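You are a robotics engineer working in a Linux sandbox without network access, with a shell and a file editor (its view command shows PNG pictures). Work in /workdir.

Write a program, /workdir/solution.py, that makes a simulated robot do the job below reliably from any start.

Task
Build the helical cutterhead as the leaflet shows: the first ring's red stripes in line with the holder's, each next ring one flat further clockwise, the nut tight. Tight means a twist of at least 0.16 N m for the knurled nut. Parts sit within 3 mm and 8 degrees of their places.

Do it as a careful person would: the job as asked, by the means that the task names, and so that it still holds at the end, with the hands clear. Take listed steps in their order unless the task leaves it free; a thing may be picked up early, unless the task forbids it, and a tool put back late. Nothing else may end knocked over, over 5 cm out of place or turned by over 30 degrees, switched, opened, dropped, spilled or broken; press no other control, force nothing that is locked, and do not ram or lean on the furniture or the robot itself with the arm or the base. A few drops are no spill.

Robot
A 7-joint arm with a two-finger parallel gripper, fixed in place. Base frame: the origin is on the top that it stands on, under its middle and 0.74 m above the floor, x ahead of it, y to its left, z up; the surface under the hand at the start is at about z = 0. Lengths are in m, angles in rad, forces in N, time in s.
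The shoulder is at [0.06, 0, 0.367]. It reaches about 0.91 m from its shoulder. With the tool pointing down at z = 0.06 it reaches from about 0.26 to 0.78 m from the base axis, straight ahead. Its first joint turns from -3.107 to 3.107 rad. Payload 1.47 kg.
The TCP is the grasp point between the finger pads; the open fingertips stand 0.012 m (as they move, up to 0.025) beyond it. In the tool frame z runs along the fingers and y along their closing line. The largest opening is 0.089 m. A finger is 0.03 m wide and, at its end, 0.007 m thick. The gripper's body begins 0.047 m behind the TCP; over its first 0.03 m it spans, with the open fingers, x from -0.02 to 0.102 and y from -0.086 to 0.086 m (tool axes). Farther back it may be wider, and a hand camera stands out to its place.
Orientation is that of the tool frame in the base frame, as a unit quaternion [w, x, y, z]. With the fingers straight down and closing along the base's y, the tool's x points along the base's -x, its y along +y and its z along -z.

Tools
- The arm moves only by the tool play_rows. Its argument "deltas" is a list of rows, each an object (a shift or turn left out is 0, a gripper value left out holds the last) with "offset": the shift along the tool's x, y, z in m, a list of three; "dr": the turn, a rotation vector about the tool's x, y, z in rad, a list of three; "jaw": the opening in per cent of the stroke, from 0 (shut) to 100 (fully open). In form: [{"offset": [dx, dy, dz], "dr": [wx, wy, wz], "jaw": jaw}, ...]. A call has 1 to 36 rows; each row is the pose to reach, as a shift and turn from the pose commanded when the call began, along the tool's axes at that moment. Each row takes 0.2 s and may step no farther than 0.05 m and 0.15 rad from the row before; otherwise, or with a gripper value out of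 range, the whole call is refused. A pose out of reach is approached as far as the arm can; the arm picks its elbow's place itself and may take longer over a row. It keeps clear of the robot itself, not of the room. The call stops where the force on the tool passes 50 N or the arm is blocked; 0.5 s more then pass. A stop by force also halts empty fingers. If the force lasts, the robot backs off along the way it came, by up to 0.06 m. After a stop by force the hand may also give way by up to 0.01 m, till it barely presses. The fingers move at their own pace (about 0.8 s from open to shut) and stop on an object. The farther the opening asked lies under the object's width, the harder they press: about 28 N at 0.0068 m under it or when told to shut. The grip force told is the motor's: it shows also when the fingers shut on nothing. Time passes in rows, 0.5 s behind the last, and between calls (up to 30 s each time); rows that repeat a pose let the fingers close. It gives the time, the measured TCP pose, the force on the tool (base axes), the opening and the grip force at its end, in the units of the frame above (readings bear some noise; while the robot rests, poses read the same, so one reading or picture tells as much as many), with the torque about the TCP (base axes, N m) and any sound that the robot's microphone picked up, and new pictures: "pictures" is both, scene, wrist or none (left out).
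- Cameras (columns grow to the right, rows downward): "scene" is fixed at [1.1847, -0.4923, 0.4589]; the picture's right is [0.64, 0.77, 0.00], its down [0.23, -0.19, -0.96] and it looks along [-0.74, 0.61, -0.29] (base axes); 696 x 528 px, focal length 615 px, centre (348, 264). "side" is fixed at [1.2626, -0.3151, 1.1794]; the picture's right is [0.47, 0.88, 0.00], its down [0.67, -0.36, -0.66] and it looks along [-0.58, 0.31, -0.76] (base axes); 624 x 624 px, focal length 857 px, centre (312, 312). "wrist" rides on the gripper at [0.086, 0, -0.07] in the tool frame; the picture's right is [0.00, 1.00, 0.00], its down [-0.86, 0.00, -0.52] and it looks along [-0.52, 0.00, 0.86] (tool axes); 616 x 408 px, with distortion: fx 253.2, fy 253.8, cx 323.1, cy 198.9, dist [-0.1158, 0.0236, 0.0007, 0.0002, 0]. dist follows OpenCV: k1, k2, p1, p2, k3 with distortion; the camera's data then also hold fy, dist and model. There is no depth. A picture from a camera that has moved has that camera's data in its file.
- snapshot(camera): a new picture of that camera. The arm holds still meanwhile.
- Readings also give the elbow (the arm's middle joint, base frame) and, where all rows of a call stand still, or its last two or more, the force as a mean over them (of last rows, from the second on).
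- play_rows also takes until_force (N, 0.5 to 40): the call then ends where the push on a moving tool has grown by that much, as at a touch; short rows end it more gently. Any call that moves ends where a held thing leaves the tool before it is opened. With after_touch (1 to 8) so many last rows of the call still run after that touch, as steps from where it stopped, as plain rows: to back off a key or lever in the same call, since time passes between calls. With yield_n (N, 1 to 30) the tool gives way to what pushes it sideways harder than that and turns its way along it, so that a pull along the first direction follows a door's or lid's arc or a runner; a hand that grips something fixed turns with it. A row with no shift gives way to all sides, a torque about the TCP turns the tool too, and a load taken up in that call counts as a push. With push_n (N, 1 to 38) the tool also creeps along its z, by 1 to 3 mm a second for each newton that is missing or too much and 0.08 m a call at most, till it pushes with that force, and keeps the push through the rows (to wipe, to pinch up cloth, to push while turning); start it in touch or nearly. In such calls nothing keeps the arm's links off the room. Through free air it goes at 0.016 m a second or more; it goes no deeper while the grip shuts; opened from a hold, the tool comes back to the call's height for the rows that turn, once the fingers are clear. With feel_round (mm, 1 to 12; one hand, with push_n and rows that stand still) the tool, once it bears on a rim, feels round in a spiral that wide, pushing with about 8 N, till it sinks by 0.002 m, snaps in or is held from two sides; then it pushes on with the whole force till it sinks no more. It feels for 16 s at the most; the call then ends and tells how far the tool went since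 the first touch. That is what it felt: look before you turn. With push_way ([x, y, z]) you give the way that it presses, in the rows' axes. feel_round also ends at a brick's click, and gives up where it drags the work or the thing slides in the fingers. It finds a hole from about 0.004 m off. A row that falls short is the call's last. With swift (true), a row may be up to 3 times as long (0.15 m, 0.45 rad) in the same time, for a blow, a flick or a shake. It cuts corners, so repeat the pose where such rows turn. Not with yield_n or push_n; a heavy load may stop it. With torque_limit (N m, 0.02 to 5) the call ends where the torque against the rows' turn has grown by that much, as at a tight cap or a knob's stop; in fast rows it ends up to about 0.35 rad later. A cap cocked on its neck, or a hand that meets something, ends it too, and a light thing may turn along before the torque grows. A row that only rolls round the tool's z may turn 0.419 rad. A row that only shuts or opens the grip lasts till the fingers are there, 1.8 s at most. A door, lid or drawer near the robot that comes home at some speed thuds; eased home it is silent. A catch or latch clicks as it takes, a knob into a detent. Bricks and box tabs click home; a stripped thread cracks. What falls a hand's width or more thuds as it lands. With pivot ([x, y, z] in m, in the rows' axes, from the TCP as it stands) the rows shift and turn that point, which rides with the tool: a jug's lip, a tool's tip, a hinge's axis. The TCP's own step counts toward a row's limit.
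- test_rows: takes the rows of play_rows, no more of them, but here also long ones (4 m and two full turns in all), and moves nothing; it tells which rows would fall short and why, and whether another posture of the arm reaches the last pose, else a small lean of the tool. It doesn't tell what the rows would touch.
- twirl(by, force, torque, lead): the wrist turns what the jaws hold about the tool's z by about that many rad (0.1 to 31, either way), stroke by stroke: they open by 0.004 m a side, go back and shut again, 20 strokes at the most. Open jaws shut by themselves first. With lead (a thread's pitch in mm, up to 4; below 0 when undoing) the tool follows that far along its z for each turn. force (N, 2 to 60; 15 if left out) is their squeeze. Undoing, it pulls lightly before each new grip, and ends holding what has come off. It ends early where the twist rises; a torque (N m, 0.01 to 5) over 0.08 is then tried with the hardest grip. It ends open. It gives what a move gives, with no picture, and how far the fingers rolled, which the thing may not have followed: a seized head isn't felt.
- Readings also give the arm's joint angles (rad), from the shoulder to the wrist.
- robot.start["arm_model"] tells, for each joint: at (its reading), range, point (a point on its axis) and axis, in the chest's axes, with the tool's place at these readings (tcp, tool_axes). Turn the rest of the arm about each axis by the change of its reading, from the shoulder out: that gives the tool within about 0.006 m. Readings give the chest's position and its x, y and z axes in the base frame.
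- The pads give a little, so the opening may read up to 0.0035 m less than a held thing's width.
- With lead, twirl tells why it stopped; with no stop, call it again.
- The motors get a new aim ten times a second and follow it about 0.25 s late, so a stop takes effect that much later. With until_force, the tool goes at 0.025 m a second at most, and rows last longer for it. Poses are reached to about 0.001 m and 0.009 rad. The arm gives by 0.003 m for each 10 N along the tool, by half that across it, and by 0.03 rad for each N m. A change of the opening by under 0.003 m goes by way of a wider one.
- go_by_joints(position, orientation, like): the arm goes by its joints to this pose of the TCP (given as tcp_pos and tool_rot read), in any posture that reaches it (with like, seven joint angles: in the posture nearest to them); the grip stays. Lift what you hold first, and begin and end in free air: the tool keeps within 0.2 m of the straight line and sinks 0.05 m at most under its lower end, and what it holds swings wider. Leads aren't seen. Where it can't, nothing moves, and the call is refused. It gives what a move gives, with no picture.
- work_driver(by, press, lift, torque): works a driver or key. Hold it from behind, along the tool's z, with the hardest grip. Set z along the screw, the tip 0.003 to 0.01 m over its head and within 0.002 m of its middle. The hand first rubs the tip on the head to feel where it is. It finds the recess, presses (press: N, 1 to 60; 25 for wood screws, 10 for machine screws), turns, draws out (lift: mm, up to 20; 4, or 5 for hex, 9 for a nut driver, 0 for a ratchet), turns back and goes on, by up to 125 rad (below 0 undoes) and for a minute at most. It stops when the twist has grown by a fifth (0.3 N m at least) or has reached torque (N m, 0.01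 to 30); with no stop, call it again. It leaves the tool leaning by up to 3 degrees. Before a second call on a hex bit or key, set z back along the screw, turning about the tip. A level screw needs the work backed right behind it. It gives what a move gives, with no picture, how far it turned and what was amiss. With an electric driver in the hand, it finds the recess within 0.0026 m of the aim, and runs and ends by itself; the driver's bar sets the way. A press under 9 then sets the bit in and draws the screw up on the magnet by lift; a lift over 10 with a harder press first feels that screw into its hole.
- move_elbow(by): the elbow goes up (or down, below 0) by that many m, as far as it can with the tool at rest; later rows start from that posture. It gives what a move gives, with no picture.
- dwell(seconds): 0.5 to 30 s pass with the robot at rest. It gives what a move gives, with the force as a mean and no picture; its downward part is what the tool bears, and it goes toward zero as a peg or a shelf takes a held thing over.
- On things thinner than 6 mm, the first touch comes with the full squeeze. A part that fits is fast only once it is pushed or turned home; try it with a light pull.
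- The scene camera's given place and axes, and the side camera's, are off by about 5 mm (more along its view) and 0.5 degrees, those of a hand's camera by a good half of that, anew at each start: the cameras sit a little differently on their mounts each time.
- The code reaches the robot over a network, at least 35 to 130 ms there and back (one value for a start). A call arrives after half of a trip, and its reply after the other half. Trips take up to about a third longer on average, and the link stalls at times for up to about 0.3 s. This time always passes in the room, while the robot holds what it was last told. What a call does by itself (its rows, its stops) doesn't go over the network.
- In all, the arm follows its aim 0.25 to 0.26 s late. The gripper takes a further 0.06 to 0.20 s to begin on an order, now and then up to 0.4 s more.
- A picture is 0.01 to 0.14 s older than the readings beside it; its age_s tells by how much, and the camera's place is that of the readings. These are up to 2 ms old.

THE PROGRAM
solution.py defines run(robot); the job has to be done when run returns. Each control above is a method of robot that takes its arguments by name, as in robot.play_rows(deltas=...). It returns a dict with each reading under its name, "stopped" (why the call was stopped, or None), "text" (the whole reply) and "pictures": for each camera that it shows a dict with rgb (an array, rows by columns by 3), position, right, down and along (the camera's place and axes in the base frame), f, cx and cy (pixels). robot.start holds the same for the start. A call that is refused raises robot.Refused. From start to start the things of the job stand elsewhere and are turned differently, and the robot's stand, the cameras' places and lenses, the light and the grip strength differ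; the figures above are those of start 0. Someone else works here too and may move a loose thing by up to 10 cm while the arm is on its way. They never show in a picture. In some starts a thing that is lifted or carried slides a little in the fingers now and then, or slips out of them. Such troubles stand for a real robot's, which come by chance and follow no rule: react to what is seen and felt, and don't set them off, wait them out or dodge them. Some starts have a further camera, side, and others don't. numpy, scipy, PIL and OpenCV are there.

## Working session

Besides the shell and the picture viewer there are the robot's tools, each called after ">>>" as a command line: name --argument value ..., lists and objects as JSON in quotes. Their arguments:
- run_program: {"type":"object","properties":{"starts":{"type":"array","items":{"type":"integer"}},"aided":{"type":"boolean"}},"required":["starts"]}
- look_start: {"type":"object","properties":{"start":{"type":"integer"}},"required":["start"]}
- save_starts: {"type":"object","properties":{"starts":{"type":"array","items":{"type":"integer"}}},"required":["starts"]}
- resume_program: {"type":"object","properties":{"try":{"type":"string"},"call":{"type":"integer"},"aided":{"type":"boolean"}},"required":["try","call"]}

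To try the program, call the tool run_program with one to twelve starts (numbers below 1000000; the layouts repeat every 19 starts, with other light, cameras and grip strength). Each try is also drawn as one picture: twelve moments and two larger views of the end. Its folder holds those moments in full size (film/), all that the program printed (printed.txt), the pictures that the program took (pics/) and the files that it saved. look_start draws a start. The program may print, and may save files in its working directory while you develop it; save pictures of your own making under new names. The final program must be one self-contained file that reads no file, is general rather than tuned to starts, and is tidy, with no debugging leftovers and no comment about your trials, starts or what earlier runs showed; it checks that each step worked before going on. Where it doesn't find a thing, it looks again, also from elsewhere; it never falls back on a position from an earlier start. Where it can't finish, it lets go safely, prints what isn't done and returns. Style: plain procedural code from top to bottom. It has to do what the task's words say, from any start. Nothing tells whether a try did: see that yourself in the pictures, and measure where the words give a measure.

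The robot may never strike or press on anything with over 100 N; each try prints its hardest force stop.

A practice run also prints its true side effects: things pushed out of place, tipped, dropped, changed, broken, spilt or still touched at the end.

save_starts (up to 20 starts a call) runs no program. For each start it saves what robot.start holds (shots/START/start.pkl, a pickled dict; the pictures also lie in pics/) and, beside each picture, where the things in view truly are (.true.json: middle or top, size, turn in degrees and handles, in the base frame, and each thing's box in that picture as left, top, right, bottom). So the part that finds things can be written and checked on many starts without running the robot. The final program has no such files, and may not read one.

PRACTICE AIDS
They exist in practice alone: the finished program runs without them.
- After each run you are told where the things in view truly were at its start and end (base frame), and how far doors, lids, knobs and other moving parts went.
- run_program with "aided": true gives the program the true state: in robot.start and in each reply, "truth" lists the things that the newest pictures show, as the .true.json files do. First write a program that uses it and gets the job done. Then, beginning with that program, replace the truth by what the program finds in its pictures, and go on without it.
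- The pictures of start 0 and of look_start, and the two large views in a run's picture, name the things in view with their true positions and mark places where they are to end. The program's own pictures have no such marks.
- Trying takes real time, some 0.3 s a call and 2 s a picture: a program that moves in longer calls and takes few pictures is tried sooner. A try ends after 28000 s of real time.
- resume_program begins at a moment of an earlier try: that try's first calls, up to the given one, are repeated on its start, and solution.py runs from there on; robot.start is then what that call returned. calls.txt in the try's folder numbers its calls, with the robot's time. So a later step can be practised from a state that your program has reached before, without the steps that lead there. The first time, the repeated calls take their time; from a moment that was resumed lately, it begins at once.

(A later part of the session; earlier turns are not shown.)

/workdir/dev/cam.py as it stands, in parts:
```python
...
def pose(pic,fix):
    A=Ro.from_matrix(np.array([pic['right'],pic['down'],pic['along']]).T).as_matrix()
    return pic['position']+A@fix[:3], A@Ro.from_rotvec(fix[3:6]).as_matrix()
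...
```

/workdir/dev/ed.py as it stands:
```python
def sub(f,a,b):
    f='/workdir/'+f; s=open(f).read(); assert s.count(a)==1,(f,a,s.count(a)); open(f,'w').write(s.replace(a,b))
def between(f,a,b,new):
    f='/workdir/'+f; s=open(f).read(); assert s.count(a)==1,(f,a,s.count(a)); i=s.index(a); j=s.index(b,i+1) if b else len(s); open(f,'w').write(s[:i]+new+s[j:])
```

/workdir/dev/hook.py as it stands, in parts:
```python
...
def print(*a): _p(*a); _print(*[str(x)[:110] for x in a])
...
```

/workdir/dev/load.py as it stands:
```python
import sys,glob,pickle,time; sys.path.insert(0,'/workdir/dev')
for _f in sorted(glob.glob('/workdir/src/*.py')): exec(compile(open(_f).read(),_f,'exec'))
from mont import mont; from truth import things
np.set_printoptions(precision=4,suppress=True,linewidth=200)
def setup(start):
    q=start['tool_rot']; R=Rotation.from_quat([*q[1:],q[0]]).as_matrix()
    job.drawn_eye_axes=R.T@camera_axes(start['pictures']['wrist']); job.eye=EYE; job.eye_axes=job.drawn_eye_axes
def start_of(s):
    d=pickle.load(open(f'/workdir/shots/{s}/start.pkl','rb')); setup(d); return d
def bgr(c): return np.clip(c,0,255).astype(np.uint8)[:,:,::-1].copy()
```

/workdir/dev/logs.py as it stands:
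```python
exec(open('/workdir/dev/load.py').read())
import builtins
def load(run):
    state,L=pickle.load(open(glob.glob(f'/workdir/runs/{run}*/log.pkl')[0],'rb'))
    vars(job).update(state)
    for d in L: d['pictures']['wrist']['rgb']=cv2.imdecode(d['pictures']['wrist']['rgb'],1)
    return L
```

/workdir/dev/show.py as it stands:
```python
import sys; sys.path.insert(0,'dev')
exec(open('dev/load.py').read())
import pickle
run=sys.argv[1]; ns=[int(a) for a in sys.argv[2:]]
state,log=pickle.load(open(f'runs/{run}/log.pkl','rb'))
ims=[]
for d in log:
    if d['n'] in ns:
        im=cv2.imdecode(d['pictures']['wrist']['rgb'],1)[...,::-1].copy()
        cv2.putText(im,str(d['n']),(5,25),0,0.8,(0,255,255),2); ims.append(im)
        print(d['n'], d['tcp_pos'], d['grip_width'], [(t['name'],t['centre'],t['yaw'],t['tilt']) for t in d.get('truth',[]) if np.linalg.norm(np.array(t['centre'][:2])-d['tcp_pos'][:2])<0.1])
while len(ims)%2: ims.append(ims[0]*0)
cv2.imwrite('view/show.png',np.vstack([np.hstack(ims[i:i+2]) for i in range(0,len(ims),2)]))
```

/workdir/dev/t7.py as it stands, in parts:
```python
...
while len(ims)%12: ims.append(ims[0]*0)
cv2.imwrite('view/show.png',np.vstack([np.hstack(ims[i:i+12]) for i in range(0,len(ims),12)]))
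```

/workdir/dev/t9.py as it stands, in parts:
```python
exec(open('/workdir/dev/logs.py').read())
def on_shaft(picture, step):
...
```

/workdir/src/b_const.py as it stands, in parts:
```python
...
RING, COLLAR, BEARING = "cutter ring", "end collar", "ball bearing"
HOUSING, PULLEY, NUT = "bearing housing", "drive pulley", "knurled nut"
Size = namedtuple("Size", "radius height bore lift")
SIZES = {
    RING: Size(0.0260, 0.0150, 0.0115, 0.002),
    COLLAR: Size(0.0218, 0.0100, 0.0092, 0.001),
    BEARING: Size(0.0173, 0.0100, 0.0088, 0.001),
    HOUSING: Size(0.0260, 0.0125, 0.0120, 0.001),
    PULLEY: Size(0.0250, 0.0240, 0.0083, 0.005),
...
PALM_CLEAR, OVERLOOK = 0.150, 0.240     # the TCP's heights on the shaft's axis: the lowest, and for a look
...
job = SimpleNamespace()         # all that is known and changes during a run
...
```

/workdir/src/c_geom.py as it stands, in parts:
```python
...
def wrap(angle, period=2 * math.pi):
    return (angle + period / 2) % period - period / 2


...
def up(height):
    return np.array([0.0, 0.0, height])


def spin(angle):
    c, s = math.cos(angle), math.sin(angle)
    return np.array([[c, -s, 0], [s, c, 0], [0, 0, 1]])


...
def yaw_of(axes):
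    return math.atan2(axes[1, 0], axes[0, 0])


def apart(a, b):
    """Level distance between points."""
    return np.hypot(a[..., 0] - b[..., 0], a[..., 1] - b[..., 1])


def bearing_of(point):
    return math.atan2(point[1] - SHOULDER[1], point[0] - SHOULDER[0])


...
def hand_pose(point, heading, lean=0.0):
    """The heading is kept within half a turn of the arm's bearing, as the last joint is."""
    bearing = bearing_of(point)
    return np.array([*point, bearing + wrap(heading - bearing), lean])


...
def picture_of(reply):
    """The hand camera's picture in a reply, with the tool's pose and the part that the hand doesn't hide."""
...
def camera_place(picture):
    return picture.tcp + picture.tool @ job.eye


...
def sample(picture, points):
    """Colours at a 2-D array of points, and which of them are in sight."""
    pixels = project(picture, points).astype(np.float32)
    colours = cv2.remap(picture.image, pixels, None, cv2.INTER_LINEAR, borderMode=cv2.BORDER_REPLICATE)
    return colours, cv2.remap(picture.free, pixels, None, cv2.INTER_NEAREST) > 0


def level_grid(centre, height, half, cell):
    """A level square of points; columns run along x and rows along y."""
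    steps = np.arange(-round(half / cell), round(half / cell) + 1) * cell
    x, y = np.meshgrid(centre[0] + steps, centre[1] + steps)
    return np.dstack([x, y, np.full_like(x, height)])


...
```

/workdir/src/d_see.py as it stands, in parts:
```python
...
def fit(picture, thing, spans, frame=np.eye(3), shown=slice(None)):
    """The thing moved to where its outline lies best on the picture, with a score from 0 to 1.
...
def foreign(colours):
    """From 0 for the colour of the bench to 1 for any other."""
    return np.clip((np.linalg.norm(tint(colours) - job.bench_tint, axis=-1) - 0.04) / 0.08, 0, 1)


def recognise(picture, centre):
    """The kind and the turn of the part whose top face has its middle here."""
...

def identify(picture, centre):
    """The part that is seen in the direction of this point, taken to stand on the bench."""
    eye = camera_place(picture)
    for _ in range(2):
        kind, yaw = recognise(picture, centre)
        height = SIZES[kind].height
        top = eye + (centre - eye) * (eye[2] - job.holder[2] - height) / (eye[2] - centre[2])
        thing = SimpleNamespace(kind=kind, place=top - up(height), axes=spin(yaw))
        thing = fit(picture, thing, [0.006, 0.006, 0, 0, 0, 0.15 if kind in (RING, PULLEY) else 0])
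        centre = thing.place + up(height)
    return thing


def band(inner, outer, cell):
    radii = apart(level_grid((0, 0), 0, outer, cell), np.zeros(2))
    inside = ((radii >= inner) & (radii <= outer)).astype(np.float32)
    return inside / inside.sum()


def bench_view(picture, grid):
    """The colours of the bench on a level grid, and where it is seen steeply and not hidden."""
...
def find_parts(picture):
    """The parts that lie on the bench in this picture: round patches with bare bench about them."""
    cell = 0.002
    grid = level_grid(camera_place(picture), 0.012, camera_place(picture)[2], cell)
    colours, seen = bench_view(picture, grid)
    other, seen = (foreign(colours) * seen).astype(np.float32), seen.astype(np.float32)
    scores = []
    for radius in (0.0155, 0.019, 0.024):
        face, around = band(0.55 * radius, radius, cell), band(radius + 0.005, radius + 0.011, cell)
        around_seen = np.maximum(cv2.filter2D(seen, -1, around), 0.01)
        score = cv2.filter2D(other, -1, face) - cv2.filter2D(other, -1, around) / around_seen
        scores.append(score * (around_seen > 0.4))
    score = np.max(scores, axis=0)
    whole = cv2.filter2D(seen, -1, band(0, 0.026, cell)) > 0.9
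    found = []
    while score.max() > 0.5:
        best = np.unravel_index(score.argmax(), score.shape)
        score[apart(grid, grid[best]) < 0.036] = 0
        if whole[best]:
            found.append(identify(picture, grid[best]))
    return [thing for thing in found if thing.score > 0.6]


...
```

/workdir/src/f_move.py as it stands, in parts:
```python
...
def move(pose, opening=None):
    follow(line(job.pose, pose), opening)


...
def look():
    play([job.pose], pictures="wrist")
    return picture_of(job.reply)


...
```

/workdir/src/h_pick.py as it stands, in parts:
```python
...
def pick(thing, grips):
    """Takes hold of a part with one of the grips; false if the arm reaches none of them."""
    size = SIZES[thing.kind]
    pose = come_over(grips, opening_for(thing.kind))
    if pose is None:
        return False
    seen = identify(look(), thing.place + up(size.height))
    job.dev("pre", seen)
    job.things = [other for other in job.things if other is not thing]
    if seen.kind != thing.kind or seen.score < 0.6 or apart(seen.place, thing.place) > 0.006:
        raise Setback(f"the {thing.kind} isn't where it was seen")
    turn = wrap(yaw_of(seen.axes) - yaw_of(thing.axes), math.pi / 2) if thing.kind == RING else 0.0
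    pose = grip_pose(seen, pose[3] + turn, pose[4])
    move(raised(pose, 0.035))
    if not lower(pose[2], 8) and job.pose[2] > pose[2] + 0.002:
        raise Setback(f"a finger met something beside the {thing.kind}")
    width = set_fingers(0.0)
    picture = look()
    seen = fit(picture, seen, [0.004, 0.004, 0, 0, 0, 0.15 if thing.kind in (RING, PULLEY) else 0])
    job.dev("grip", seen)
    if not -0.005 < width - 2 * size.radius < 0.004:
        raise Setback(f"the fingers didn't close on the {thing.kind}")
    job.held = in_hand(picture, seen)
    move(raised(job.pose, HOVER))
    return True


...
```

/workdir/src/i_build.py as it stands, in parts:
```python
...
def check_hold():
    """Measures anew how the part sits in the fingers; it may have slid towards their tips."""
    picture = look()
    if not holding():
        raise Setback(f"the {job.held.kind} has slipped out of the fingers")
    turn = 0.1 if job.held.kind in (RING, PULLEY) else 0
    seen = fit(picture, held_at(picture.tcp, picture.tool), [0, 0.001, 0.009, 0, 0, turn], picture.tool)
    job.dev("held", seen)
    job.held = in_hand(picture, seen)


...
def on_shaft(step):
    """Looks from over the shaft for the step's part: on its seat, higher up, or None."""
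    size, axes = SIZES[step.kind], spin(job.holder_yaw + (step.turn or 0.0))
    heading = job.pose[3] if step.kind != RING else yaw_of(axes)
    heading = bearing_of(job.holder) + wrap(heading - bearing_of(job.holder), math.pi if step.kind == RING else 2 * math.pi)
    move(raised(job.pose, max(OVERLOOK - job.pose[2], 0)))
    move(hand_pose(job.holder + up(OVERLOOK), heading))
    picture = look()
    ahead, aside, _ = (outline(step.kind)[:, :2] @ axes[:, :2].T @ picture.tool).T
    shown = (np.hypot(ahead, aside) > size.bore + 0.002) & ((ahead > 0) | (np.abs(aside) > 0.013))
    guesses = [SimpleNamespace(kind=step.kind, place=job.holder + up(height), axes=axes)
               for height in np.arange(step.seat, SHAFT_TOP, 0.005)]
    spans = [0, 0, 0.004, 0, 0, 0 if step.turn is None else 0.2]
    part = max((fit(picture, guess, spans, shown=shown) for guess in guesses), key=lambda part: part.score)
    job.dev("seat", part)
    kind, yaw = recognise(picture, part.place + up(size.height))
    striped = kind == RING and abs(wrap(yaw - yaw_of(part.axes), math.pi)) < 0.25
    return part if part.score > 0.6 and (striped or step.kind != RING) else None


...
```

>>> run_program --starts '[3,2,9,17]' --aided true

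```text
start 3: the program ran to its end; ended at 824 s after 428 calls; force stops 0; side effects: none; picture: runs/013_start3/film.png
truly, at the start (base frame, m): cutter ring middle [0.084, -0.351, 0.008], turned 3.0 degrees; cutter ring middle [0.103, -0.171, 0.008], turned 1.0 degrees; cutter ring middle [0.189, -0.003, 0.008], turned 28.0 degrees; cutter ring middle [0.193, -0.192, 0.008], turned -169.0 degrees; cutter ring middle [0.169, -0.093, 0.008], turned -63.0 degrees; cutter ring middle [0.376, -0.041, 0.008], turned 103.0 degrees; cutter ring middle [0.315, -0.209, 0.008], turned 143.0 degrees; end collar middle [0.239, -0.601, 0.005], turned 78.0 degrees; ball bearing middle [0.107, -0.485, 0.005], turned -1.0 degrees; bearing housing middle [0.321, -0.475, 0.007], turned 30.0 degrees; drive pulley middle [0.162, -0.311, 0.012], turned -24.0 degrees; knurled nut middle [0.197, -0.701, 0.007], turned 146.0 degrees
truly, at the end (base frame, m): cutter ring middle [0.24, -0.33, 0.068], turned 151.0 degrees; cutter ring middle [0.24, -0.33, 0.098], turned 30.0 degrees; cutter ring middle [0.24, -0.33, 0.128], turned -90.0 degrees; cutter ring middle [0.24, -0.33, 0.053], turned 30.0 degrees; cutter ring middle [0.24, -0.33, 0.113], turned 150.0 degrees; cutter ring middle [0.24, -0.33, 0.083], turned 90.0 degrees; cutter ring middle [0.24, -0.33, 0.038], turned 91.0 degrees; end collar middle [0.24, -0.33, 0.14], turned 87.0 degrees; ball bearing middle [0.24, -0.33, 0.15], turned 22.0 degrees; bearing housing middle [0.241, -0.33, 0.152], turned 41.0 degrees; drive pulley middle [0.24, -0.33, 0.167], turned -89.0 degrees; knurled nut middle [0.24, -0.33, 0.186], turned 167.0 degrees; leaflet middle [0.508, -0.353, 0.133], turned -92.0 degrees
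Setback: the cutter ring isn't where it was seen.
The cutterhead is built.
real 567 s, cpu 17 s, robot 824 s, calls 428

start 2: the program ran to its end; ended at 828 s after 424 calls; force stops 0; side effects: none; picture: runs/013_start2/film.png
truly, at the start (base frame, m): cutter ring middle [0.677, -0.289, 0.008], turned -99.0 degrees; cutter ring middle [0.585, -0.322, 0.008], turned -173.0 degrees; cutter ring middle [0.742, -0.428, 0.008], turned -93.0 degrees; cutter ring middle [0.375, -0.384, 0.008], turned 36.0 degrees; cutter ring middle [0.65, -0.458, 0.008], turned 140.0 degrees; cutter ring middle [0.58, -0.625, 0.008], turned -154.0 degrees; cutter ring middle [0.468, -0.48, 0.008], turned -42.0 degrees; end collar middle [0.299, -0.095, 0.005], turned -156.0 degrees; ball bearing middle [0.533, -0.086, 0.005], turned 139.0 degrees; bearing housing middle [0.362, 0.083, 0.007], turned 133.0 degrees; drive pulley middle [0.302, -0.262, 0.012], turned -52.0 degrees; knurled nut middle [0.209, -0.07, 0.007], turned -175.0 degrees
truly, at the end (base frame, m): cutter ring middle [0.446, -0.29, 0.083], turned -45.0 degrees; cutter ring middle [0.445, -0.29, 0.053], turned 75.0 degrees; cutter ring middle [0.445, -0.29, 0.113], turned -165.0 degrees; cutter ring middle [0.445, -0.29, 0.038], turned 135.0 degrees; cutter ring middle [0.446, -0.29, 0.098], turned 75.0 degrees; cutter ring middle [0.446, -0.29, 0.128], turned 135.0 degrees; cutter ring middle [0.445, -0.29, 0.068], turned 15.0 degrees; end collar middle [0.445, -0.29, 0.14], turned -172.0 degrees; ball bearing middle [0.446, -0.29, 0.15], turned 113.0 degrees; bearing housing middle [0.445, -0.29, 0.152], turned 81.0 degrees; drive pulley middle [0.445, -0.29, 0.167], turned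 135.0 degrees; knurled nut middle [0.445, -0.29, 0.186], turned 176.0 degrees; leaflet middle [0.166, -0.406, 0.133], turned 136.0 degrees
Setback: stopped in row 8: the held thing left the tool; the commanded pose is now the measured one.
Setback: stopped in row 3: the held thing left the tool; the commanded pose is now the measured one.
The cutterhead is built.
real 552 s, cpu 18 s, robot 828 s, calls 424

start 9: the program ran to its end; ended at 753 s after 381 calls; force stops 0; side effects: none; picture: runs/013_start9/film.png
truly, at the start (base frame, m): cutter ring middle [0.462, 0.079, 0.008], turned -111.0 degrees; cutter ring middle [0.29, 0.002, 0.008], turned -11.0 degrees; cutter ring middle [0.166, 0.082, 0.008], turned 105.0 degrees; cutter ring middle [0.32, 0.285, 0.008], turned -48.0 degrees; cutter ring middle [0.176, 0.218, 0.008], turned 137.0 degrees; cutter ring middle [0.149, 0.431, 0.008], turned 93.0 degrees; cutter ring middle [0.282, 0.373, 0.008], turned -87.0 degrees; end collar middle [0.61, 0.261, 0.005], turned -69.0 degrees; ball bearing middle [0.714, 0.25, 0.005], turned 62.0 degrees; bearing housing middle [0.496, 0.36, 0.007], turned -162.0 degrees; drive pulley middle [0.612, 0.126, 0.012], turned 149.0 degrees; knurled nut middle [0.702, 0.328, 0.007], turned -78.0 degrees; leaflet middle [0.464, 0.521, 0.133], turned 0.0 degrees
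truly, at the end (base frame, m): cutter ring middle [0.48, 0.24, 0.038], turned 1.0 degrees; cutter ring middle [0.48, 0.24, 0.083], turned -1.0 degrees; cutter ring middle [0.48, 0.24, 0.128], turned -180.0 degrees; cutter ring middle [0.48, 0.24, 0.053], turned -60.0 degrees; cutter ring middle [0.48, 0.24, 0.113], turned 60.0 degrees; cutter ring middle [0.48, 0.24, 0.098], turned 120.0 degrees; cutter ring middle [0.48, 0.24, 0.068], turned 60.0 degrees; end collar middle [0.48, 0.24, 0.14], turned -70.0 degrees; ball bearing middle [0.48, 0.24, 0.15], turned 72.0 degrees; bearing housing middle [0.481, 0.24, 0.152], turned -92.0 degrees; drive pulley middle [0.48, 0.24, 0.167], turned 0.0 degrees; knurled nut middle [0.48, 0.24, 0.186], turned -90.0 degrees; leaflet middle [0.464, 0.521, 0.133], turned 0.0 degrees
Setback: the knurled nut isn't where it was seen.
Setback: the knurled nut isn't where it was seen.
Setback: the knurled nut isn't where it was seen.
The cutterhead is built.
real 503 s, cpu 15 s, robot 753 s, calls 381

start 17: the program ran to its end; ended at 792 s after 431 calls; force stops 0; side effects: none; picture: runs/013_start17/film.png
truly, at the start (base frame, m): cutter ring middle [0.41, 0.114, 0.008], turned 109.0 degrees; cutter ring middle [0.351, -0.051, 0.008], turned 51.0 degrees; cutter ring middle [0.238, -0.032, 0.008], turned 145.0 degrees; cutter ring middle [0.486, 0.252, 0.008], turned -65.0 degrees; cutter ring middle [0.325, 0.052, 0.008], turned -28.0 degrees; cutter ring middle [0.195, 0.331, 0.008], turned -115.0 degrees; cutter ring middle [0.336, 0.23, 0.008], turned 153.0 degrees; end collar middle [0.733, -0.008, 0.005], turned -142.0 degrees; ball bearing middle [0.71, 0.244, 0.005], turned 148.0 degrees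; bearing housing middle [0.74, 0.106, 0.007], turned -41.0 degrees; drive pulley middle [0.877, 0.064, 0.012], turned -108.0 degrees; knurled nut middle [0.647, 0.245, 0.007], turned 22.0 degrees
truly, at the end (base frame, m): cutter ring middle [0.53, 0.14, 0.038], turned 180.0 degrees; cutter ring middle [0.53, 0.14, 0.083], turned 179.0 degrees; cutter ring middle [0.53, 0.14, 0.098], turned 120.0 degrees; cutter ring middle [0.53, 0.14, 0.128], turned 0.0 degrees; cutter ring middle [0.53, 0.14, 0.068], turned 60.0 degrees; cutter ring middle [0.53, 0.14, 0.113], turned -120.0 degrees; cutter ring middle [0.53, 0.14, 0.053], turned 120.0 degrees; end collar middle [0.53, 0.14, 0.14], turned -125.0 degrees; ball bearing middle [0.53, 0.14, 0.15], turned 125.0 degrees; bearing housing middle [0.53, 0.14, 0.152], turned -34.0 degrees; drive pulley middle [0.53, 0.14, 0.167], turned 0.0 degrees; knurled nut middle [0.53, 0.14, 0.186], turned 18.0 degrees; leaflet middle [0.516, 0.41, 0.133], turned -1.0 degrees
Setback: the drive pulley isn't seen on its seat.
Setback: the drive pulley isn't seen on its seat.
Setback: the drive pulley isn't seen on its seat.
Setback: the drive pulley isn't seen on its seat.
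Setback: the drive pulley isn't seen on its seat.
Setback: the drive pulley isn't seen on its seat.
Setback: the drive pulley isn't seen on its seat.
The cutterhead is built.
real 578 s, cpu 15 s, robot 792 s, calls 431
```

```bash
cd /workdir; grep -A40 "seat drive" runs/013_start9/dev.txt | cut -c1-170 | head -32; echo; grep -E "pulley|etback" runs/013_start17/dev.txt | cut -c1-170 | tail -28; echo; grep -B3 -A3 Setback runs/013_start3/dev.txt | cut -c1-170; grep -h -E "elbow|track|test|text" runs/013_start3/dev.txt | cut -c1-200 | head -30
```

```text
[315 504s] seat drive pulley [479.8 239.6 156.6] yaw -2 score 0.83 rel -2.27 lean 0.00 err [-0.2 -0.4  1.6] tilt 0 yaw -1.5
Setback: the knurled nut isn't where it was seen.
[317 510s] setback F [-0.2  0.2  0.7] w 0.0891
Setback: the knurled nut isn't where it was seen.
[323 516s] setback F [ 0.2 -0.2  0.4] w 0.0891
Setback: the knurled nut isn't where it was seen.
[329 522s] setback F [ 0.  -0.1 -0.1] w 0.0891
[335 527s] hover knurled nut [701.8 328.    0.6] yaw 0 score 1.00 rel 0.00 lean 0.42 err [-0.2  0.   0.1] tilt 0
[339 534s] pre knurled nut [701.5 327.6   0.6] yaw 0 score 0.98 rel 0.00 lean 0.15 err [-0.5 -0.4  0.1] tilt 0
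[343 539s] grip knurled nut [700.7 328.4   0.6] yaw 0 score 0.94 rel 0.00 lean 0.15 err [-1.3 -0.6  0.1] tilt 0
[352 554s] hover knurled nut [630.  240.8   0.6] yaw 0 score 1.00 rel -0.00 lean 0.26 err [ 0.  -0.2  0.1] tilt 0
[356 559s] pre knurled nut [629.7 240.8   0.6] yaw 0 score 0.97 rel -0.05 lean 0.00 err [-0.3 -0.2  0.1] tilt 0
[360 564s] grip knurled nut [630.  240.3   0.6] yaw 0 score 0.88 rel -0.05 lean 0.00 err [-0.  -0.7  0.1] tilt 0
[364 570s] held knurled nut [478.2 240.1 213.8] yaw 10 score 0.87 rel -0.00 lean 0.00 err [-0.7 -0.9  1.3] tilt 0
[367 573s] down -0.0005 F [ 2.5 -1.4  2.8] w 0.0301
[368 613s] twirl 12.008 None F [-0.4 -0.7 -0.4] w 0.0448
[370 662s] twirl 12.008 None F [-0.7  0.6 -0.3] w 0.0448
[372 712s] twirl 12.008 None F [0.5 0.6 0.2] w 0.0444
   [374 736s] twirl: the twist at the wrist rose to the torque asked for
[374 736s] twirl 1.501 the twist at the wrist rose to the torque asked for F [-0.6  0.8  0.2] w 0.0447
   [376 748s] twirl: the twist at the wrist rose to the torque asked for
[376 748s] twirl 0.017 the twist at the wrist rose to the torque asked for F [ 0.7 -0.4 -0.2] w 0.0444
[380 752s] seat knurled nut [479.8 239.6 181.3] yaw 0 score 0.92 rel 0.97 lean 0.00 err [-0.2 -0.4  1.8] tilt 0
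The cutterhead is built.
real 503 s, cpu 15 s, robot 753 s, calls 381

Setback: the drive pulley isn't seen on its seat.
[309 484s] setback F [-1.  -0.1  0.6] w 0.0613
[313 488s] seat drive pulley [530.  140.  154.6] yaw 14 score 0.92 rel 1.66 lean 0.00 err [-0.   0.  -0.4] tilt 0 yaw 13.8
[322 499s] seat drive pulley [530.  140.  154.9] yaw 8 score 0.91 rel 1.66 lean 0.00 err [-0.   0.  -0.1] tilt 0 yaw 8.1
Setback: the drive pulley isn't seen on its seat.
[322 499s] setback F [ 0.4 -0.5 -0.8] w 0.0614
[326 502s] seat drive pulley [530.  140.  154.9] yaw 18 score 0.91 rel 1.66 lean 0.00 err [-0.   0.  -0.1] tilt 0 yaw 18.0
[335 514s] seat drive pulley [530.  140.  155.2] yaw 8 score 0.92 rel 1.66 lean 0.00 err [-0.   0.   0.2] tilt 0 yaw 7.6
Setback: the drive pulley isn't seen on its seat.
[335 514s] setback F [-0.4 -0.5  0.6] w 0.0615
[339 517s] seat drive pulley [530.  140.  154.9] yaw 14 score 0.92 rel 1.66 lean 0.00 err [-0.   0.  -0.1] tilt 0 yaw 13.8
[348 529s] seat drive pulley [530. 140. 155.] yaw 13 score 0.92 rel 1.66 lean 0.00 err [-0.  0.  0.] tilt 0 yaw 12.9
Setback: the drive pulley isn't seen on its seat.
[348 529s] setback F [0.2 0.8 0.2] w 0.0616
[352 532s] seat drive pulley [530.  140.  155.1] yaw 10 score 0.92 rel 1.66 lean 0.00 err [-0.   0.   0.1] tilt 0 yaw 9.5
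[361 544s] seat drive pulley [530.  140.  155.3] yaw 14 score 0.92 rel 1.66 lean 0.00 err [-0.   0.   0.3] tilt 0 yaw 14.2
Setback: the drive pulley isn't seen on its seat.
[361 544s] setback F [0.5 0.  0.3] w 0.0616
[365 547s] seat drive pulley [530. 140. 155.] yaw 9 score 0.92 rel 1.66 lean 0.00 err [-0.  0.  0.] tilt 0 yaw 9.1
[374 558s] seat drive pulley [530.  140.  154.9] yaw 9 score 0.92 rel 1.66 lean 0.00 err [-0.   0.  -0.1] tilt 0 yaw 8.8
Setback: the drive pulley isn't seen on its seat.
[374 558s] setback F [-0.4  0.3  0.1] w 0.0615
[378 562s] seat drive pulley [530.  140.  154.9] yaw 9 score 0.92 rel 1.66 lean 0.00 err [-0.   0.  -0.1] tilt 0 yaw 8.8
[387 573s] seat drive pulley [530.  140.  155.3] yaw 9 score 0.92 rel 1.66 lean 0.00 err [-0.   0.   0.3] tilt 0 yaw 9.2
Setback: the drive pulley isn't seen on its seat.
[387 573s] setback F [0.2 0.4 0.1] w 0.0615
[391 577s] seat drive pulley [530.  140.  155.3] yaw 15 score 0.92 rel 1.66 lean 0.00 err [-0.   0.   0.3] tilt 0 yaw 15.2
[400 588s] seat drive pulley [530.  140.  155.1] yaw 7 score 0.92 rel 1.66 lean 0.00 err [-0.   0.   0.1] tilt 0 yaw 6.8

[76 138s] seat cutter ring [ 240.  -330.2   43.9] yaw -149 score 0.92 rel -1.55 lean 0.00 err [-0.  -0.2 -1.6] tilt 0 yaw 0.7
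[78 142s] hover cutter ring [  84.3 -350.9    0.3] yaw -177 score 1.00 rel 0.00 lean 0.26 err [ 0.3  0.1 -0.2] tilt 0 yaw 0.4
[82 148s] pre knurled nut [  89.6 -326.6    0.3] yaw 0 score 0.39 rel -0.01 lean 0.00 err [-107.4  374.4   -0.2] tilt 0
Setback: the cutter ring isn't where it was seen.
[82 148s] setback F [-0.3 -0.7  0.1] w 0.0629
[89 156s] hover cutter ring [  83.4 -290.2    0.3] yaw -176 score 1.00 rel 0.00 lean 0.16 err [-0.6 -0.2 -0.2] tilt 0 yaw 1.1
[90 160s] elbow [-1.943, -0.677, 0.391, 2.606, 0.26, 1.189, 1.34] F [ 0.3 -0.1 -1.1] w 0.0629
[5 12s] elbow [-1.176, -0.48, -0.415, 2.573, -0.066, 0.752, -0.466] F [-0.6  0.2  0.1] w 0.0886
   [6] text: out of reach, approached as far as the arm can: row 1 [-1.504, -0.442, -0.099, 2.571, 0.154, 0.759, -0.635]
[6 14s] elbow [-1.504, -0.442, -0.099, 2.571, 0.154, 0.759, -0.635] chest axes: [[1.0, 0.0, 0.0], [0.0, 1.0, 0.0], [0.0, 0.0, 1.0]] F [-0.3  0.   0.1] w 0.0886
[8 17s] elbow [-1.412, -0.766, 0.302, 2.616, 0.344, 0.785, -0.253] F [-0.7  0.1 -0.4] w 0.0886
   [9] text: out of reach, approached as far as the arm can: row 1 [-1.41, -0.764, 0.3, 2.618, 0.344, 0.785, -0.255]
[9 18s] elbow [-1.41, -0.764, 0.3, 2.618, 0.344, 0.785, -0.255] chest axes: [[1.0, 0.0, 0.0], [0.0, 1.0, 0.0], [0.0, 0.0, 1.0]] F [-0.1  0.6  0.2] w 0.0886
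[14 30s] elbow [-1.765, -0.396, 0.735, 2.365, 0.073, 1.082, 1.559] F [ 1.4  0.  -1.1] w 0.0886
   [15] text: out of reach, approached as far as the arm can: row 1 [-1.607, -0.351, 0.597, 2.367, -0.003, 1.079, 1.623]
[15 31s] elbow [-1.607, -0.351, 0.597, 2.367, -0.003, 1.079, 1.623] chest axes: [[1.0, 0.0, 0.0], [0.0, 1.0, 0.0], [0.0, 0.0, 1.0]] F [-0.2 -0.2  0.2] w 0.0886
[18 36s] track [4.8 2.1 0.9] 0.004 [-1.623, -0.059, 0.567, 2.569, 0.058, 0.625, 1.866]
[19 37s] track [4.7 2.4 0.6] 0.003 [-1.621, -0.061, 0.567, 2.571, 0.059, 0.621, 1.866]
[56 108s] elbow [-0.452, -0.873, -0.429, 2.695, -0.339, 1.288, -0.827] F [-0.4 -0.1 -1. ] w 0.0629
   [57] text: out of reach, approached as far as the arm can: row 1 [-0.791, -0.798, -0.157, 2.705, -0.117, 1.23, -1.045]
[57 109s] elbow [-0.791, -0.798, -0.157, 2.705, -0.117, 1.23, -1.045] chest axes: [[1.0, 0.0, 0.0], [0.0, 1.0, 0.0], [0.0, 0.0, 1.0]] F [ 0.4 -0.6  0.5] w 0.0629
[90 160s] elbow [-1.943, -0.677, 0.391, 2.606, 0.26, 1.189, 1.34] F [ 0.3 -0.1 -1.1] w 0.0629
   [91] text: out of reach, approached as far as the arm can: row 1 [-1.794, -0.648, 0.264, 2.611, 0.173, 1.168, 1.422]
[91 161s] elbow [-1.794, -0.648, 0.264, 2.611, 0.173, 1.168, 1.422] chest axes: [[1.0, 0.0, 0.0], [0.0, 1.0, 0.0], [0.0, 0.0, 1.0]] F [-0.8  0.1  0.1] w 0.0629
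[111 193s] elbow [-0.723, -0.983, 0.515, 2.786, 0.545, 1.087, -0.449] F [ 0.4 -0.6  1.2] w 0.0886
   [112] text: out of reach, approached as far as the arm can: row 1 [-0.386, -0.88, 0.23, 2.808, 0.241, 0.979, -0.197]
[112 194s] elbow [-0.386, -0.88, 0.23, 2.808, 0.241, 0.979, -0.197] chest axes: [[1.0, 0.0, 0.0], [0.0, 1.0, 0.0], [0.0, 0.0, 1.0]] F [-0.3 -0.4  0.8] w 0.0886
[136 230s] elbow [-0.951, -0.766, -0.316, 2.681, -0.236, 1.208, 0.229] F [-0.5 -0.1 -0.5] w 0.0888
   [137] text: out of reach, approached as far as the arm can: row 1 [-0.949, -0.759, -0.314, 2.677, -0.236, 1.21, 0.23]
[137 231s] elbow [-0.949, -0.759, -0.314, 2.677, -0.236, 1.21, 0.23] chest axes: [[1.0, 0.0, 0.0], [0.0, 1.0, 0.0], [0.0, 0.0, 1.0]] F [-0.2 -0.1  0.3] w 0.0888
[139 234s] elbow [-0.92, -0.791, -0.337, 2.663, -0.213, 1.398, 0.237] F [ 0.5  0.1 -0.3] w 0.0626
   [140] text: out of reach, approached as far as the arm can: row 1 [-0.92, -0.791, -0.337, 2.662, -0.213, 1.398, 0.237]
[140 235s] elbow [-0.92, -0.791, -0.337, 2.662, -0.213, 1.398, 0.237] chest axes: [[1.0, 0.0, 0.0], [0.0, 1.0, 0.0], [0.0, 0.0, 1.0]] F [ 0.4 -0.6  0.2] w 0.0626
[149 249s] elbow [0.518, 0.831, -2.327, 2.496, 0.508, 1.461, -0.536] F [-0.6 -0.3 -2.5] w 0.0537
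   [150] text: out of reach, approached as far as the arm can: row 1 [1.072, 0.579, -2.742, 2.522, 0.201, 1.318, -0.206]
[150 250s] elbow [1.072, 0.579, -2.742, 2.522, 0.201, 1.318, -0.206] chest axes: [[1.0, 0.0, 0.0], [0.0, 1.0, 0.0], [0.0, 0.0, 1.0]] F [-0.1  0.4 -1.4] w 0.0537
[156 260s] elbow [1.021, 0.939, -2.714, 2.758, 0.41, 1.166, -0.374] F [ 0.2 -0.5 -0.3] w 0.0890
```

```bash
cd /workdir; cat > dev/t10.py <<'E'
exec(open('/workdir/dev/logs.py').read())
import matplotlib; matplotlib.use('Agg'); import matplotlib.pyplot as plt
fig,ax=plt.subplots(len(sys.argv)-1,2,figsize=(15,2.6*(len(sys.argv)-1)))
for a,run in zip(ax,sys.argv[1:]):
    load(run); T=job.track
    for j in (0,1,2,4,6): a[0].plot(T[:,0],T[:,10+j],label='j%d'%(j+1))
    a[0].legend(ncol=5); a[0].set_title(run)
    a[1].plot(T[:,0],1000*np.hypot(T[:,1],T[:,2]),'.'); a[1].plot(T[:,0],1000*T[:,3],'.',ms=2); a[1].plot(T[:,0],T[:,7]*10,lw=.5)
plt.tight_layout(); plt.savefig('view/show_a.png',dpi=90)
E
python3 dev/t10.py 013_start3 013_start9 013_start17 || true; python3 - <<'E'
exec(open('/workdir/dev/logs.py').read())
L=load('013_start9'); ims=[]
for d in L:
    if d['held']: continue
    job.stack=d['stack']; p=picture_of(d)
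    if d['tcp_pos'][2]<0.3: continue
    for t in find_parts(p):
        ok=any(x['name']==t.kind and apart(np.array(x['centre']),t.place)<0.004 for x in d['truth'])
        if not ok:
            print(d['n'],t.kind,t.place,t.score); im=bgr(sample(p,level_grid(t.place,0.012,0.08,0.0008))[0]); cv2.putText(im,str(d['n']),(2,14),0,.5,(0,255,255)); ims.append(im)
cv2.imwrite('view/show.png',np.hstack(ims[:7]))
E
```

```text
8 knurled nut [0.709  0.2489 0.0006] 0.87028885
53 drive pulley [0.5969 0.1348 0.0006] 0.6921114Traceback (most recent call last):
  File "/workdir/dev/t10.py", line 2, in <module>
    import matplotlib; matplotlib.use('Agg'); import matplotlib.pyplot as plt
    ^^^^^^^^^^^^^^^^^
ModuleNotFoundError: No module named 'matplotlib'
```

View /workdir/view/show.png

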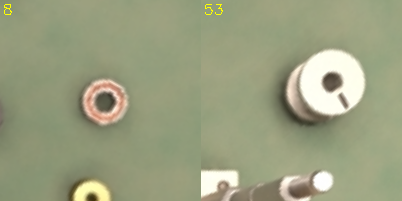

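```bash
cd /workdir; python3 dev/show.py 013_start9 317 322 323 329 | cut -c1-100; python3 - <<'E'
exec(open('/workdir/dev/logs.py').read())
L=load('013_start9'); job.things=[]
for d in L:
    if d['held'] or d['tcp_pos'][2]<0.3: continue
    job.stack=d['stack']; p=picture_of(d)
    print(d['n'],[(t.kind[-4:],(t.place[:2]*1000).round().tolist(),round(float(t.score),2)) for t in find_parts(p) if t.kind in (NUT,BEARING)], end='; ')
for run in ('013_start3','013_start9','013_start17','013_start2'):
    load(run); T=job.track; e=1000*np.hypot(T[:,1],T[:,2]); print('\n',run,'err pct',np.percentile(e,[50,90,99,100]),'z',np.percentile(1000*T[:,3],[0,10,50,90,100]))
    print('j3',T[::12,12].round(1).tolist()); print(np.abs(T[:,10:]).max(0))
E
```

```text
317 [0.5933, 0.2728, 0.3189] 0.0891 []
323 [0.5933, 0.2726, 0.3183] 0.0891 []
329 [0.5947, 0.2728, 0.3178] 0.0891 []
2 []; 4 []; 6 []; 8 [(' nut', [709.0, 249.0], 0.87), (' nut', [701.0, 327.0], 0.99)]; 10 [(' nut', [701.0, 328.0], 0.99)]; 13 [(' nut', [701.0, 327.0], 0.99), ('ring', [713.0, 250.0], 0.99)]; 31 []; 53 []; 74 []; 97 []; 118 []; 142 []; 160 []; 182 []; 199 []; 220 [('ring', [714.0, 250.0], 0.99), (' nut', [702.0, 328.0], 1.0)]; 243 [('ring', [713.0, 250.0], 0.99), (' nut', [701.0, 328.0], 0.99)]; 266 [(' nut', [702.0, 328.0], 1.0)]; 293 [(' nut', [702.0, 327.0], 0.99)]; 317 []; 321 [(' nut', [702.0, 328.0], 1.0)]; 323 []; 327 [(' nut', [701.0, 328.0], 1.0)]; 329 []; 333 [(' nut', [702.0, 328.0], 1.0)]; 335 [(' nut', [702.0, 328.0], 1.0)]; 352 [(' nut', [630.0, 241.0], 1.0)]; 
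 013_start3 err pct [1.2282 2.4569 3.4817 5.2706] z [-3.9    -1.7    -0.187   1.9466  3.8   ]
j3 [-0.0, 0.5, -0.0, -0.0, -0.2, 0.1, 0.0, 0.1, 0.2, 0.0, -0.2, -2.3, -3.0, -0.7, -1.6, 0.1, -0.4, 0.3, -0.0, -0.1, -0.1, -0.2, -0.2, -0.2, -0.2, -0.3, -0.4, 0.0, -0.1, -0.2, -0.3]
[1.943 1.44  2.99  3.156 1.824 1.51  2.609]

 013_start9 err pct [0.8755 1.9733 3.0985 3.3644] z [-3.1    -1.3523 -0.1108  1.1     2.7999]
j3 [0.0, 0.0, 0.0, 0.1, 0.2, 0.2, 0.5, 0.0, 0.1, 0.2, 0.3, 0.1, 0.3, 0.1, 0.3, 0.1, 0.0, -0.2, -0.2, -0.2, -0.2, -0.1, -0.2, -0.2, -0.4, -0.1, -0.1, -0.2, -0.2]
[1.114 1.295 0.538 3.152 0.853 1.504 2.868]

 013_start17 err pct [0.5887 1.0293 1.7508 2.228 ] z [-1.852  -0.8    -0.1481  0.8     3.262 ]
j3 [0.0, -0.0, -0.0, 0.4, 0.1, 0.4, 0.1, 0.3, -0.0, 0.4, -0.9, -0.3, -0.8, -0.3, -0.1, -0.3, -0.3, -0.3, -0.2, -0.3, -0.3, -0.2, -0.4, -0.0, -0.1, -0.1, -0.1, -0.0, -0.0, -0.0, -0.0, 0.0, -0.1, 0.2]
[1.716 1.482 2.173 3.063 1.976 1.429 2.532]

 013_start2 err pct [0.7221 1.9592 3.4325 5.4626] z [-7.3    -1.1087  0.0515  1.2013  3.6   ]
j3 [-0.0, -0.1, -0.1, -0.1, 0.0, -0.2, -0.1, 0.0, 0.1, 0.0, 0.0, 0.4, 0.3, 0.6, -0.0, 0.5, 0.1, -0.3, -0.1, 0.1, 0.2, 0.3, 0.6, 0.3, 0.4, -0.2, -0.2, -0.3, 0.1, 0.3, 0.4, -0.4]
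[1.276 1.539 0.894 3.163 0.871 1.531 2.501]
```

View /workdir/view/show.png

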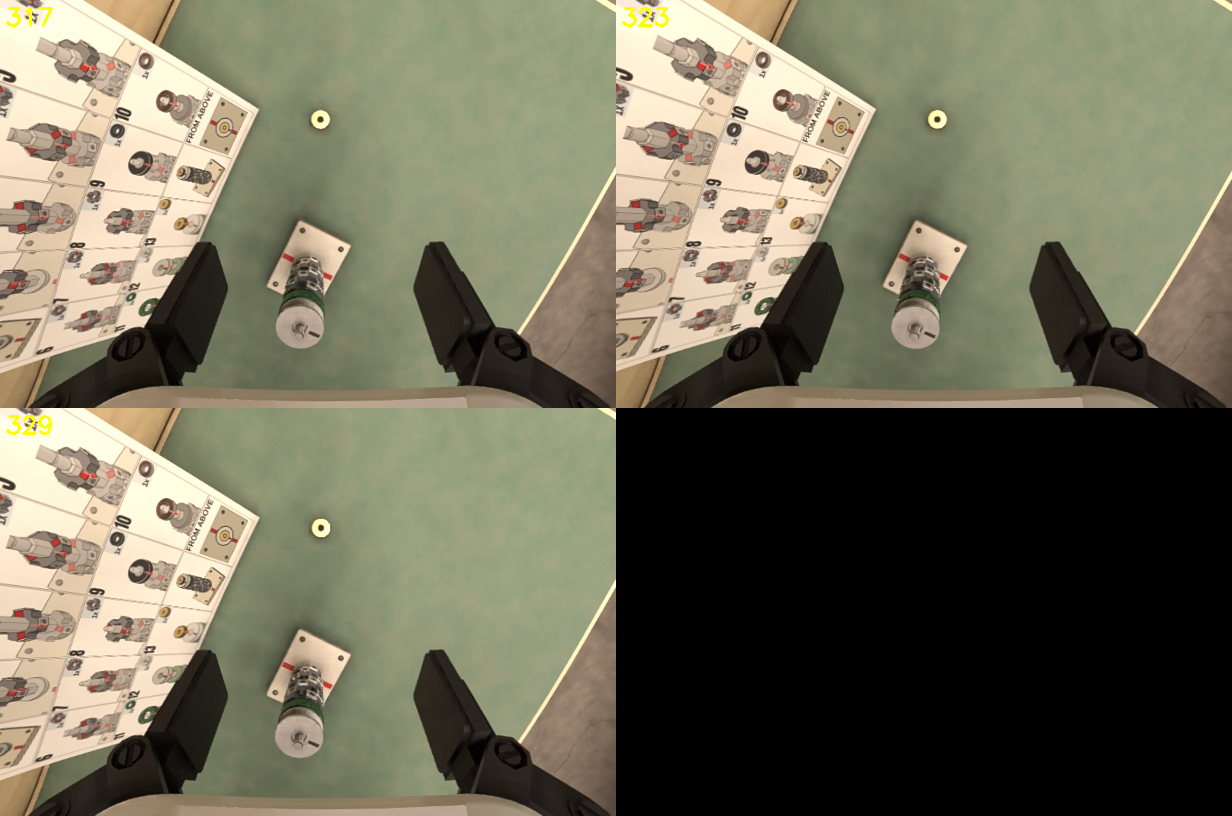

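```bash
cd /workdir; cat > dev/t11.py <<'E'
exec(open('/workdir/dev/logs.py').read())
ims=[]; N=0; miss=0; false=0; errs=[]; t0=time.time(); NP=0; sc=[]
def crop(p,c,txt,col):
    im=bgr(sample(p,level_grid(c,0.012,0.06,0.0008))[0]); cv2.putText(im,txt,(2,12),0,.4,col); ims.append(im)
for run in sys.argv[1:]:
    L=load(run)
    for d in L:
        if d['held'] or d['tcp_pos'][2]<0.3 or 'truth' not in d: continue
        job.stack=d['stack']; p=picture_of(d); F=find_parts(p); NP+=1
        T=[x for x in d['truth'] if x['name'] in SIZES and x['centre'][2]<0.02]
        for t in F:
            e=min([apart(np.array(x['centre']),t.place) for x in T if x['name']==t.kind],default=1)
            if e>0.003: false+=1; print('false',run,d['n'],t.kind,'%.3f %.2f'%(e,t.score)); crop(p,t.place,'F%s %d %s'%(run[-2:],d['n'],t.kind[-5:]),(0,0,255))
            else: errs.append(e); sc.append(t.score)
        for x in T:
            c=np.array(x['centre']); g=level_grid(c,0.012,0.036,0.002); seen=bench_view(p,g)[1]
            if seen.mean()>0.97:
                N+=1
                if not any(t.kind==x['name'] and apart(t.place,c)<0.003 for t in F): miss+=1; print('miss',run,d['n'],x['name']); crop(p,c,'M%s %d'%(run[-2:],d['n']),(0,255,255))
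print('pictures',NP,'visible',N,'missed',miss,'false',false,'err',np.percentile(errs,[50,99]),'score',np.percentile(sc,[0,1,10]),'%.2f s/pic'%((time.time()-t0)/NP))
ims=ims[:32]
while len(ims)%8: ims.append(ims[0]*0)
if ims: cv2.imwrite('view/show.png',np.vstack([np.hstack(ims[i:i+8]) for i in range(0,len(ims),8)]))
E
R="007 010_start1 010_start2 010_start3 010_start8 013_start2 013_start3 013_start9 013_start17"
python3 dev/t11.py $R | tail -1
python3 - <<'E'
exec(open('dev/ed.py').read())
between('src/d_see.py','def identify(','def band(','''def locate(picture, kind, place):
    """The part of this kind that stands near this place, if one does."""
    height, turn = SIZES[kind].height, 0.15 if kind in KEYED else 0
    for span in (0.007, 0.003):
        thing = SimpleNamespace(kind=kind, place=place, axes=spin(recognise(picture, place + up(height))[1]))
        thing = fit(picture, thing, [span, span, 0, 0, 0, turn])
        place = thing.place
        if recognise(picture, place + up(height))[0] != kind:
            return None
    return thing if thing.score > 0.7 else None


def identify(picture, middle):
    """The part that is seen round this point, taken to stand on the bench; or None."""
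    eye, things = camera_place(picture), []
    for kind, size in SIZES.items():
        depth = (eye[2] - job.holder[2] - size.height / 2) / (eye[2] - middle[2])
        things.append(locate(picture, kind, eye + (middle - eye) * depth - up(size.height / 2)))
    return max(filter(None, things), key=lambda thing: thing.score, default=None)


''')
sub('src/d_see.py','''    other, seen = (foreign(colours) * seen).astype(np.float32), seen.astype(np.float32)
''','''    grey = colours.mean(axis=-1).astype(np.uint8)
    glare = np.clip((np.log((grey + 8.0) / (cv2.medianBlur(grey, 41) + 8.0)) - 0.18) / 0.1, 0, 1)
    other, seen = (np.maximum(foreign(colours), glare) * seen).astype(np.float32), seen.astype(np.float32)
''')
sub('src/d_see.py','''    return [thing for thing in found if thing.score > 0.6]''','''    return list(filter(None, found))''')
sub('src/b_const.py','''Size = namedtuple''','''KEYED = (RING, PULLEY)          # their turn matters
Size = namedtuple''')
sub('src/h_pick.py','''    seen = identify(look(), thing.place + up(size.height))
    job.dev("pre", seen)
''','''    seen = locate(look(), thing.kind, thing.place)
    job.dev("pre", seen)
''')
sub('src/h_pick.py','''    if seen.kind != thing.kind or seen.score < 0.6 or apart(seen.place, thing.place) > 0.006:''','''    if seen is None or apart(seen.place, thing.place) > 0.006:''')
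sub('src/h_pick.py','''0.15 if thing.kind in (RING, PULLEY) else 0''','''0.15 if thing.kind in KEYED else 0''')
sub('src/i_build.py','''job.held.kind in (RING, PULLEY)''','''job.held.kind in KEYED''')
sub('src/i_build.py','''    heading = job.pose[3] if step.kind != RING else yaw_of(axes)
    heading = bearing_of(job.holder) + wrap(heading - bearing_of(job.holder), math.pi if step.kind == RING else 2 * math.pi)
''','''    heading = bearing_of(job.holder) + wrap(yaw_of(axes) - bearing_of(job.holder), math.pi)
''')
sub('src/i_build.py','''    move(hand_pose(job.holder + up(OVERLOOK), heading))''','''    move(hand_pose(job.holder + up(OVERLOOK), heading if step.kind in KEYED else job.pose[3]))''')
E
python3 dev/t11.py $R | tail -30
```

```text
pictures 228 visible 779 missed 28 false 33 err [0.0006 0.0017] score [0.8458 0.8699 0.9155] 0.32 s/pic
miss 007 2 ball bearing
miss 007 4 ball bearing
miss 007 8 ball bearing
miss 007 10 ball bearing
false 007 30 ball bearing 0.004 0.95
miss 007 30 ball bearing
miss 010_start1 8 ball bearing
miss 010_start2 2 ball bearing
miss 010_start2 13 ball bearing
miss 010_start3 2 ball bearing
miss 010_start3 8 ball bearing
miss 010_start3 10 ball bearing
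false 010_start3 239 ball bearing 0.003 0.92
miss 010_start3 239 ball bearing
false 010_start8 8 ball bearing 0.004 0.87
miss 010_start8 8 ball bearing
false 010_start8 136 knurled nut 0.308 0.88
miss 010_start8 136 ball bearing
miss 013_start2 2 ball bearing
miss 013_start2 13 ball bearing
miss 013_start2 288 ball bearing
miss 013_start3 10 ball bearing
miss 013_start3 12 ball bearing
miss 013_start9 8 ball bearing
miss 013_start17 8 ball bearing
false 013_start17 13 ball bearing 0.005 0.91
miss 013_start17 13 ball bearing
false 013_start17 205 ball bearing 0.005 0.92
miss 013_start17 205 ball bearing
pictures 228 visible 779 missed 23 false 7 err [0.0006 0.0016] score [0.8462 0.8696 0.9159] 0.62 s/pic
```

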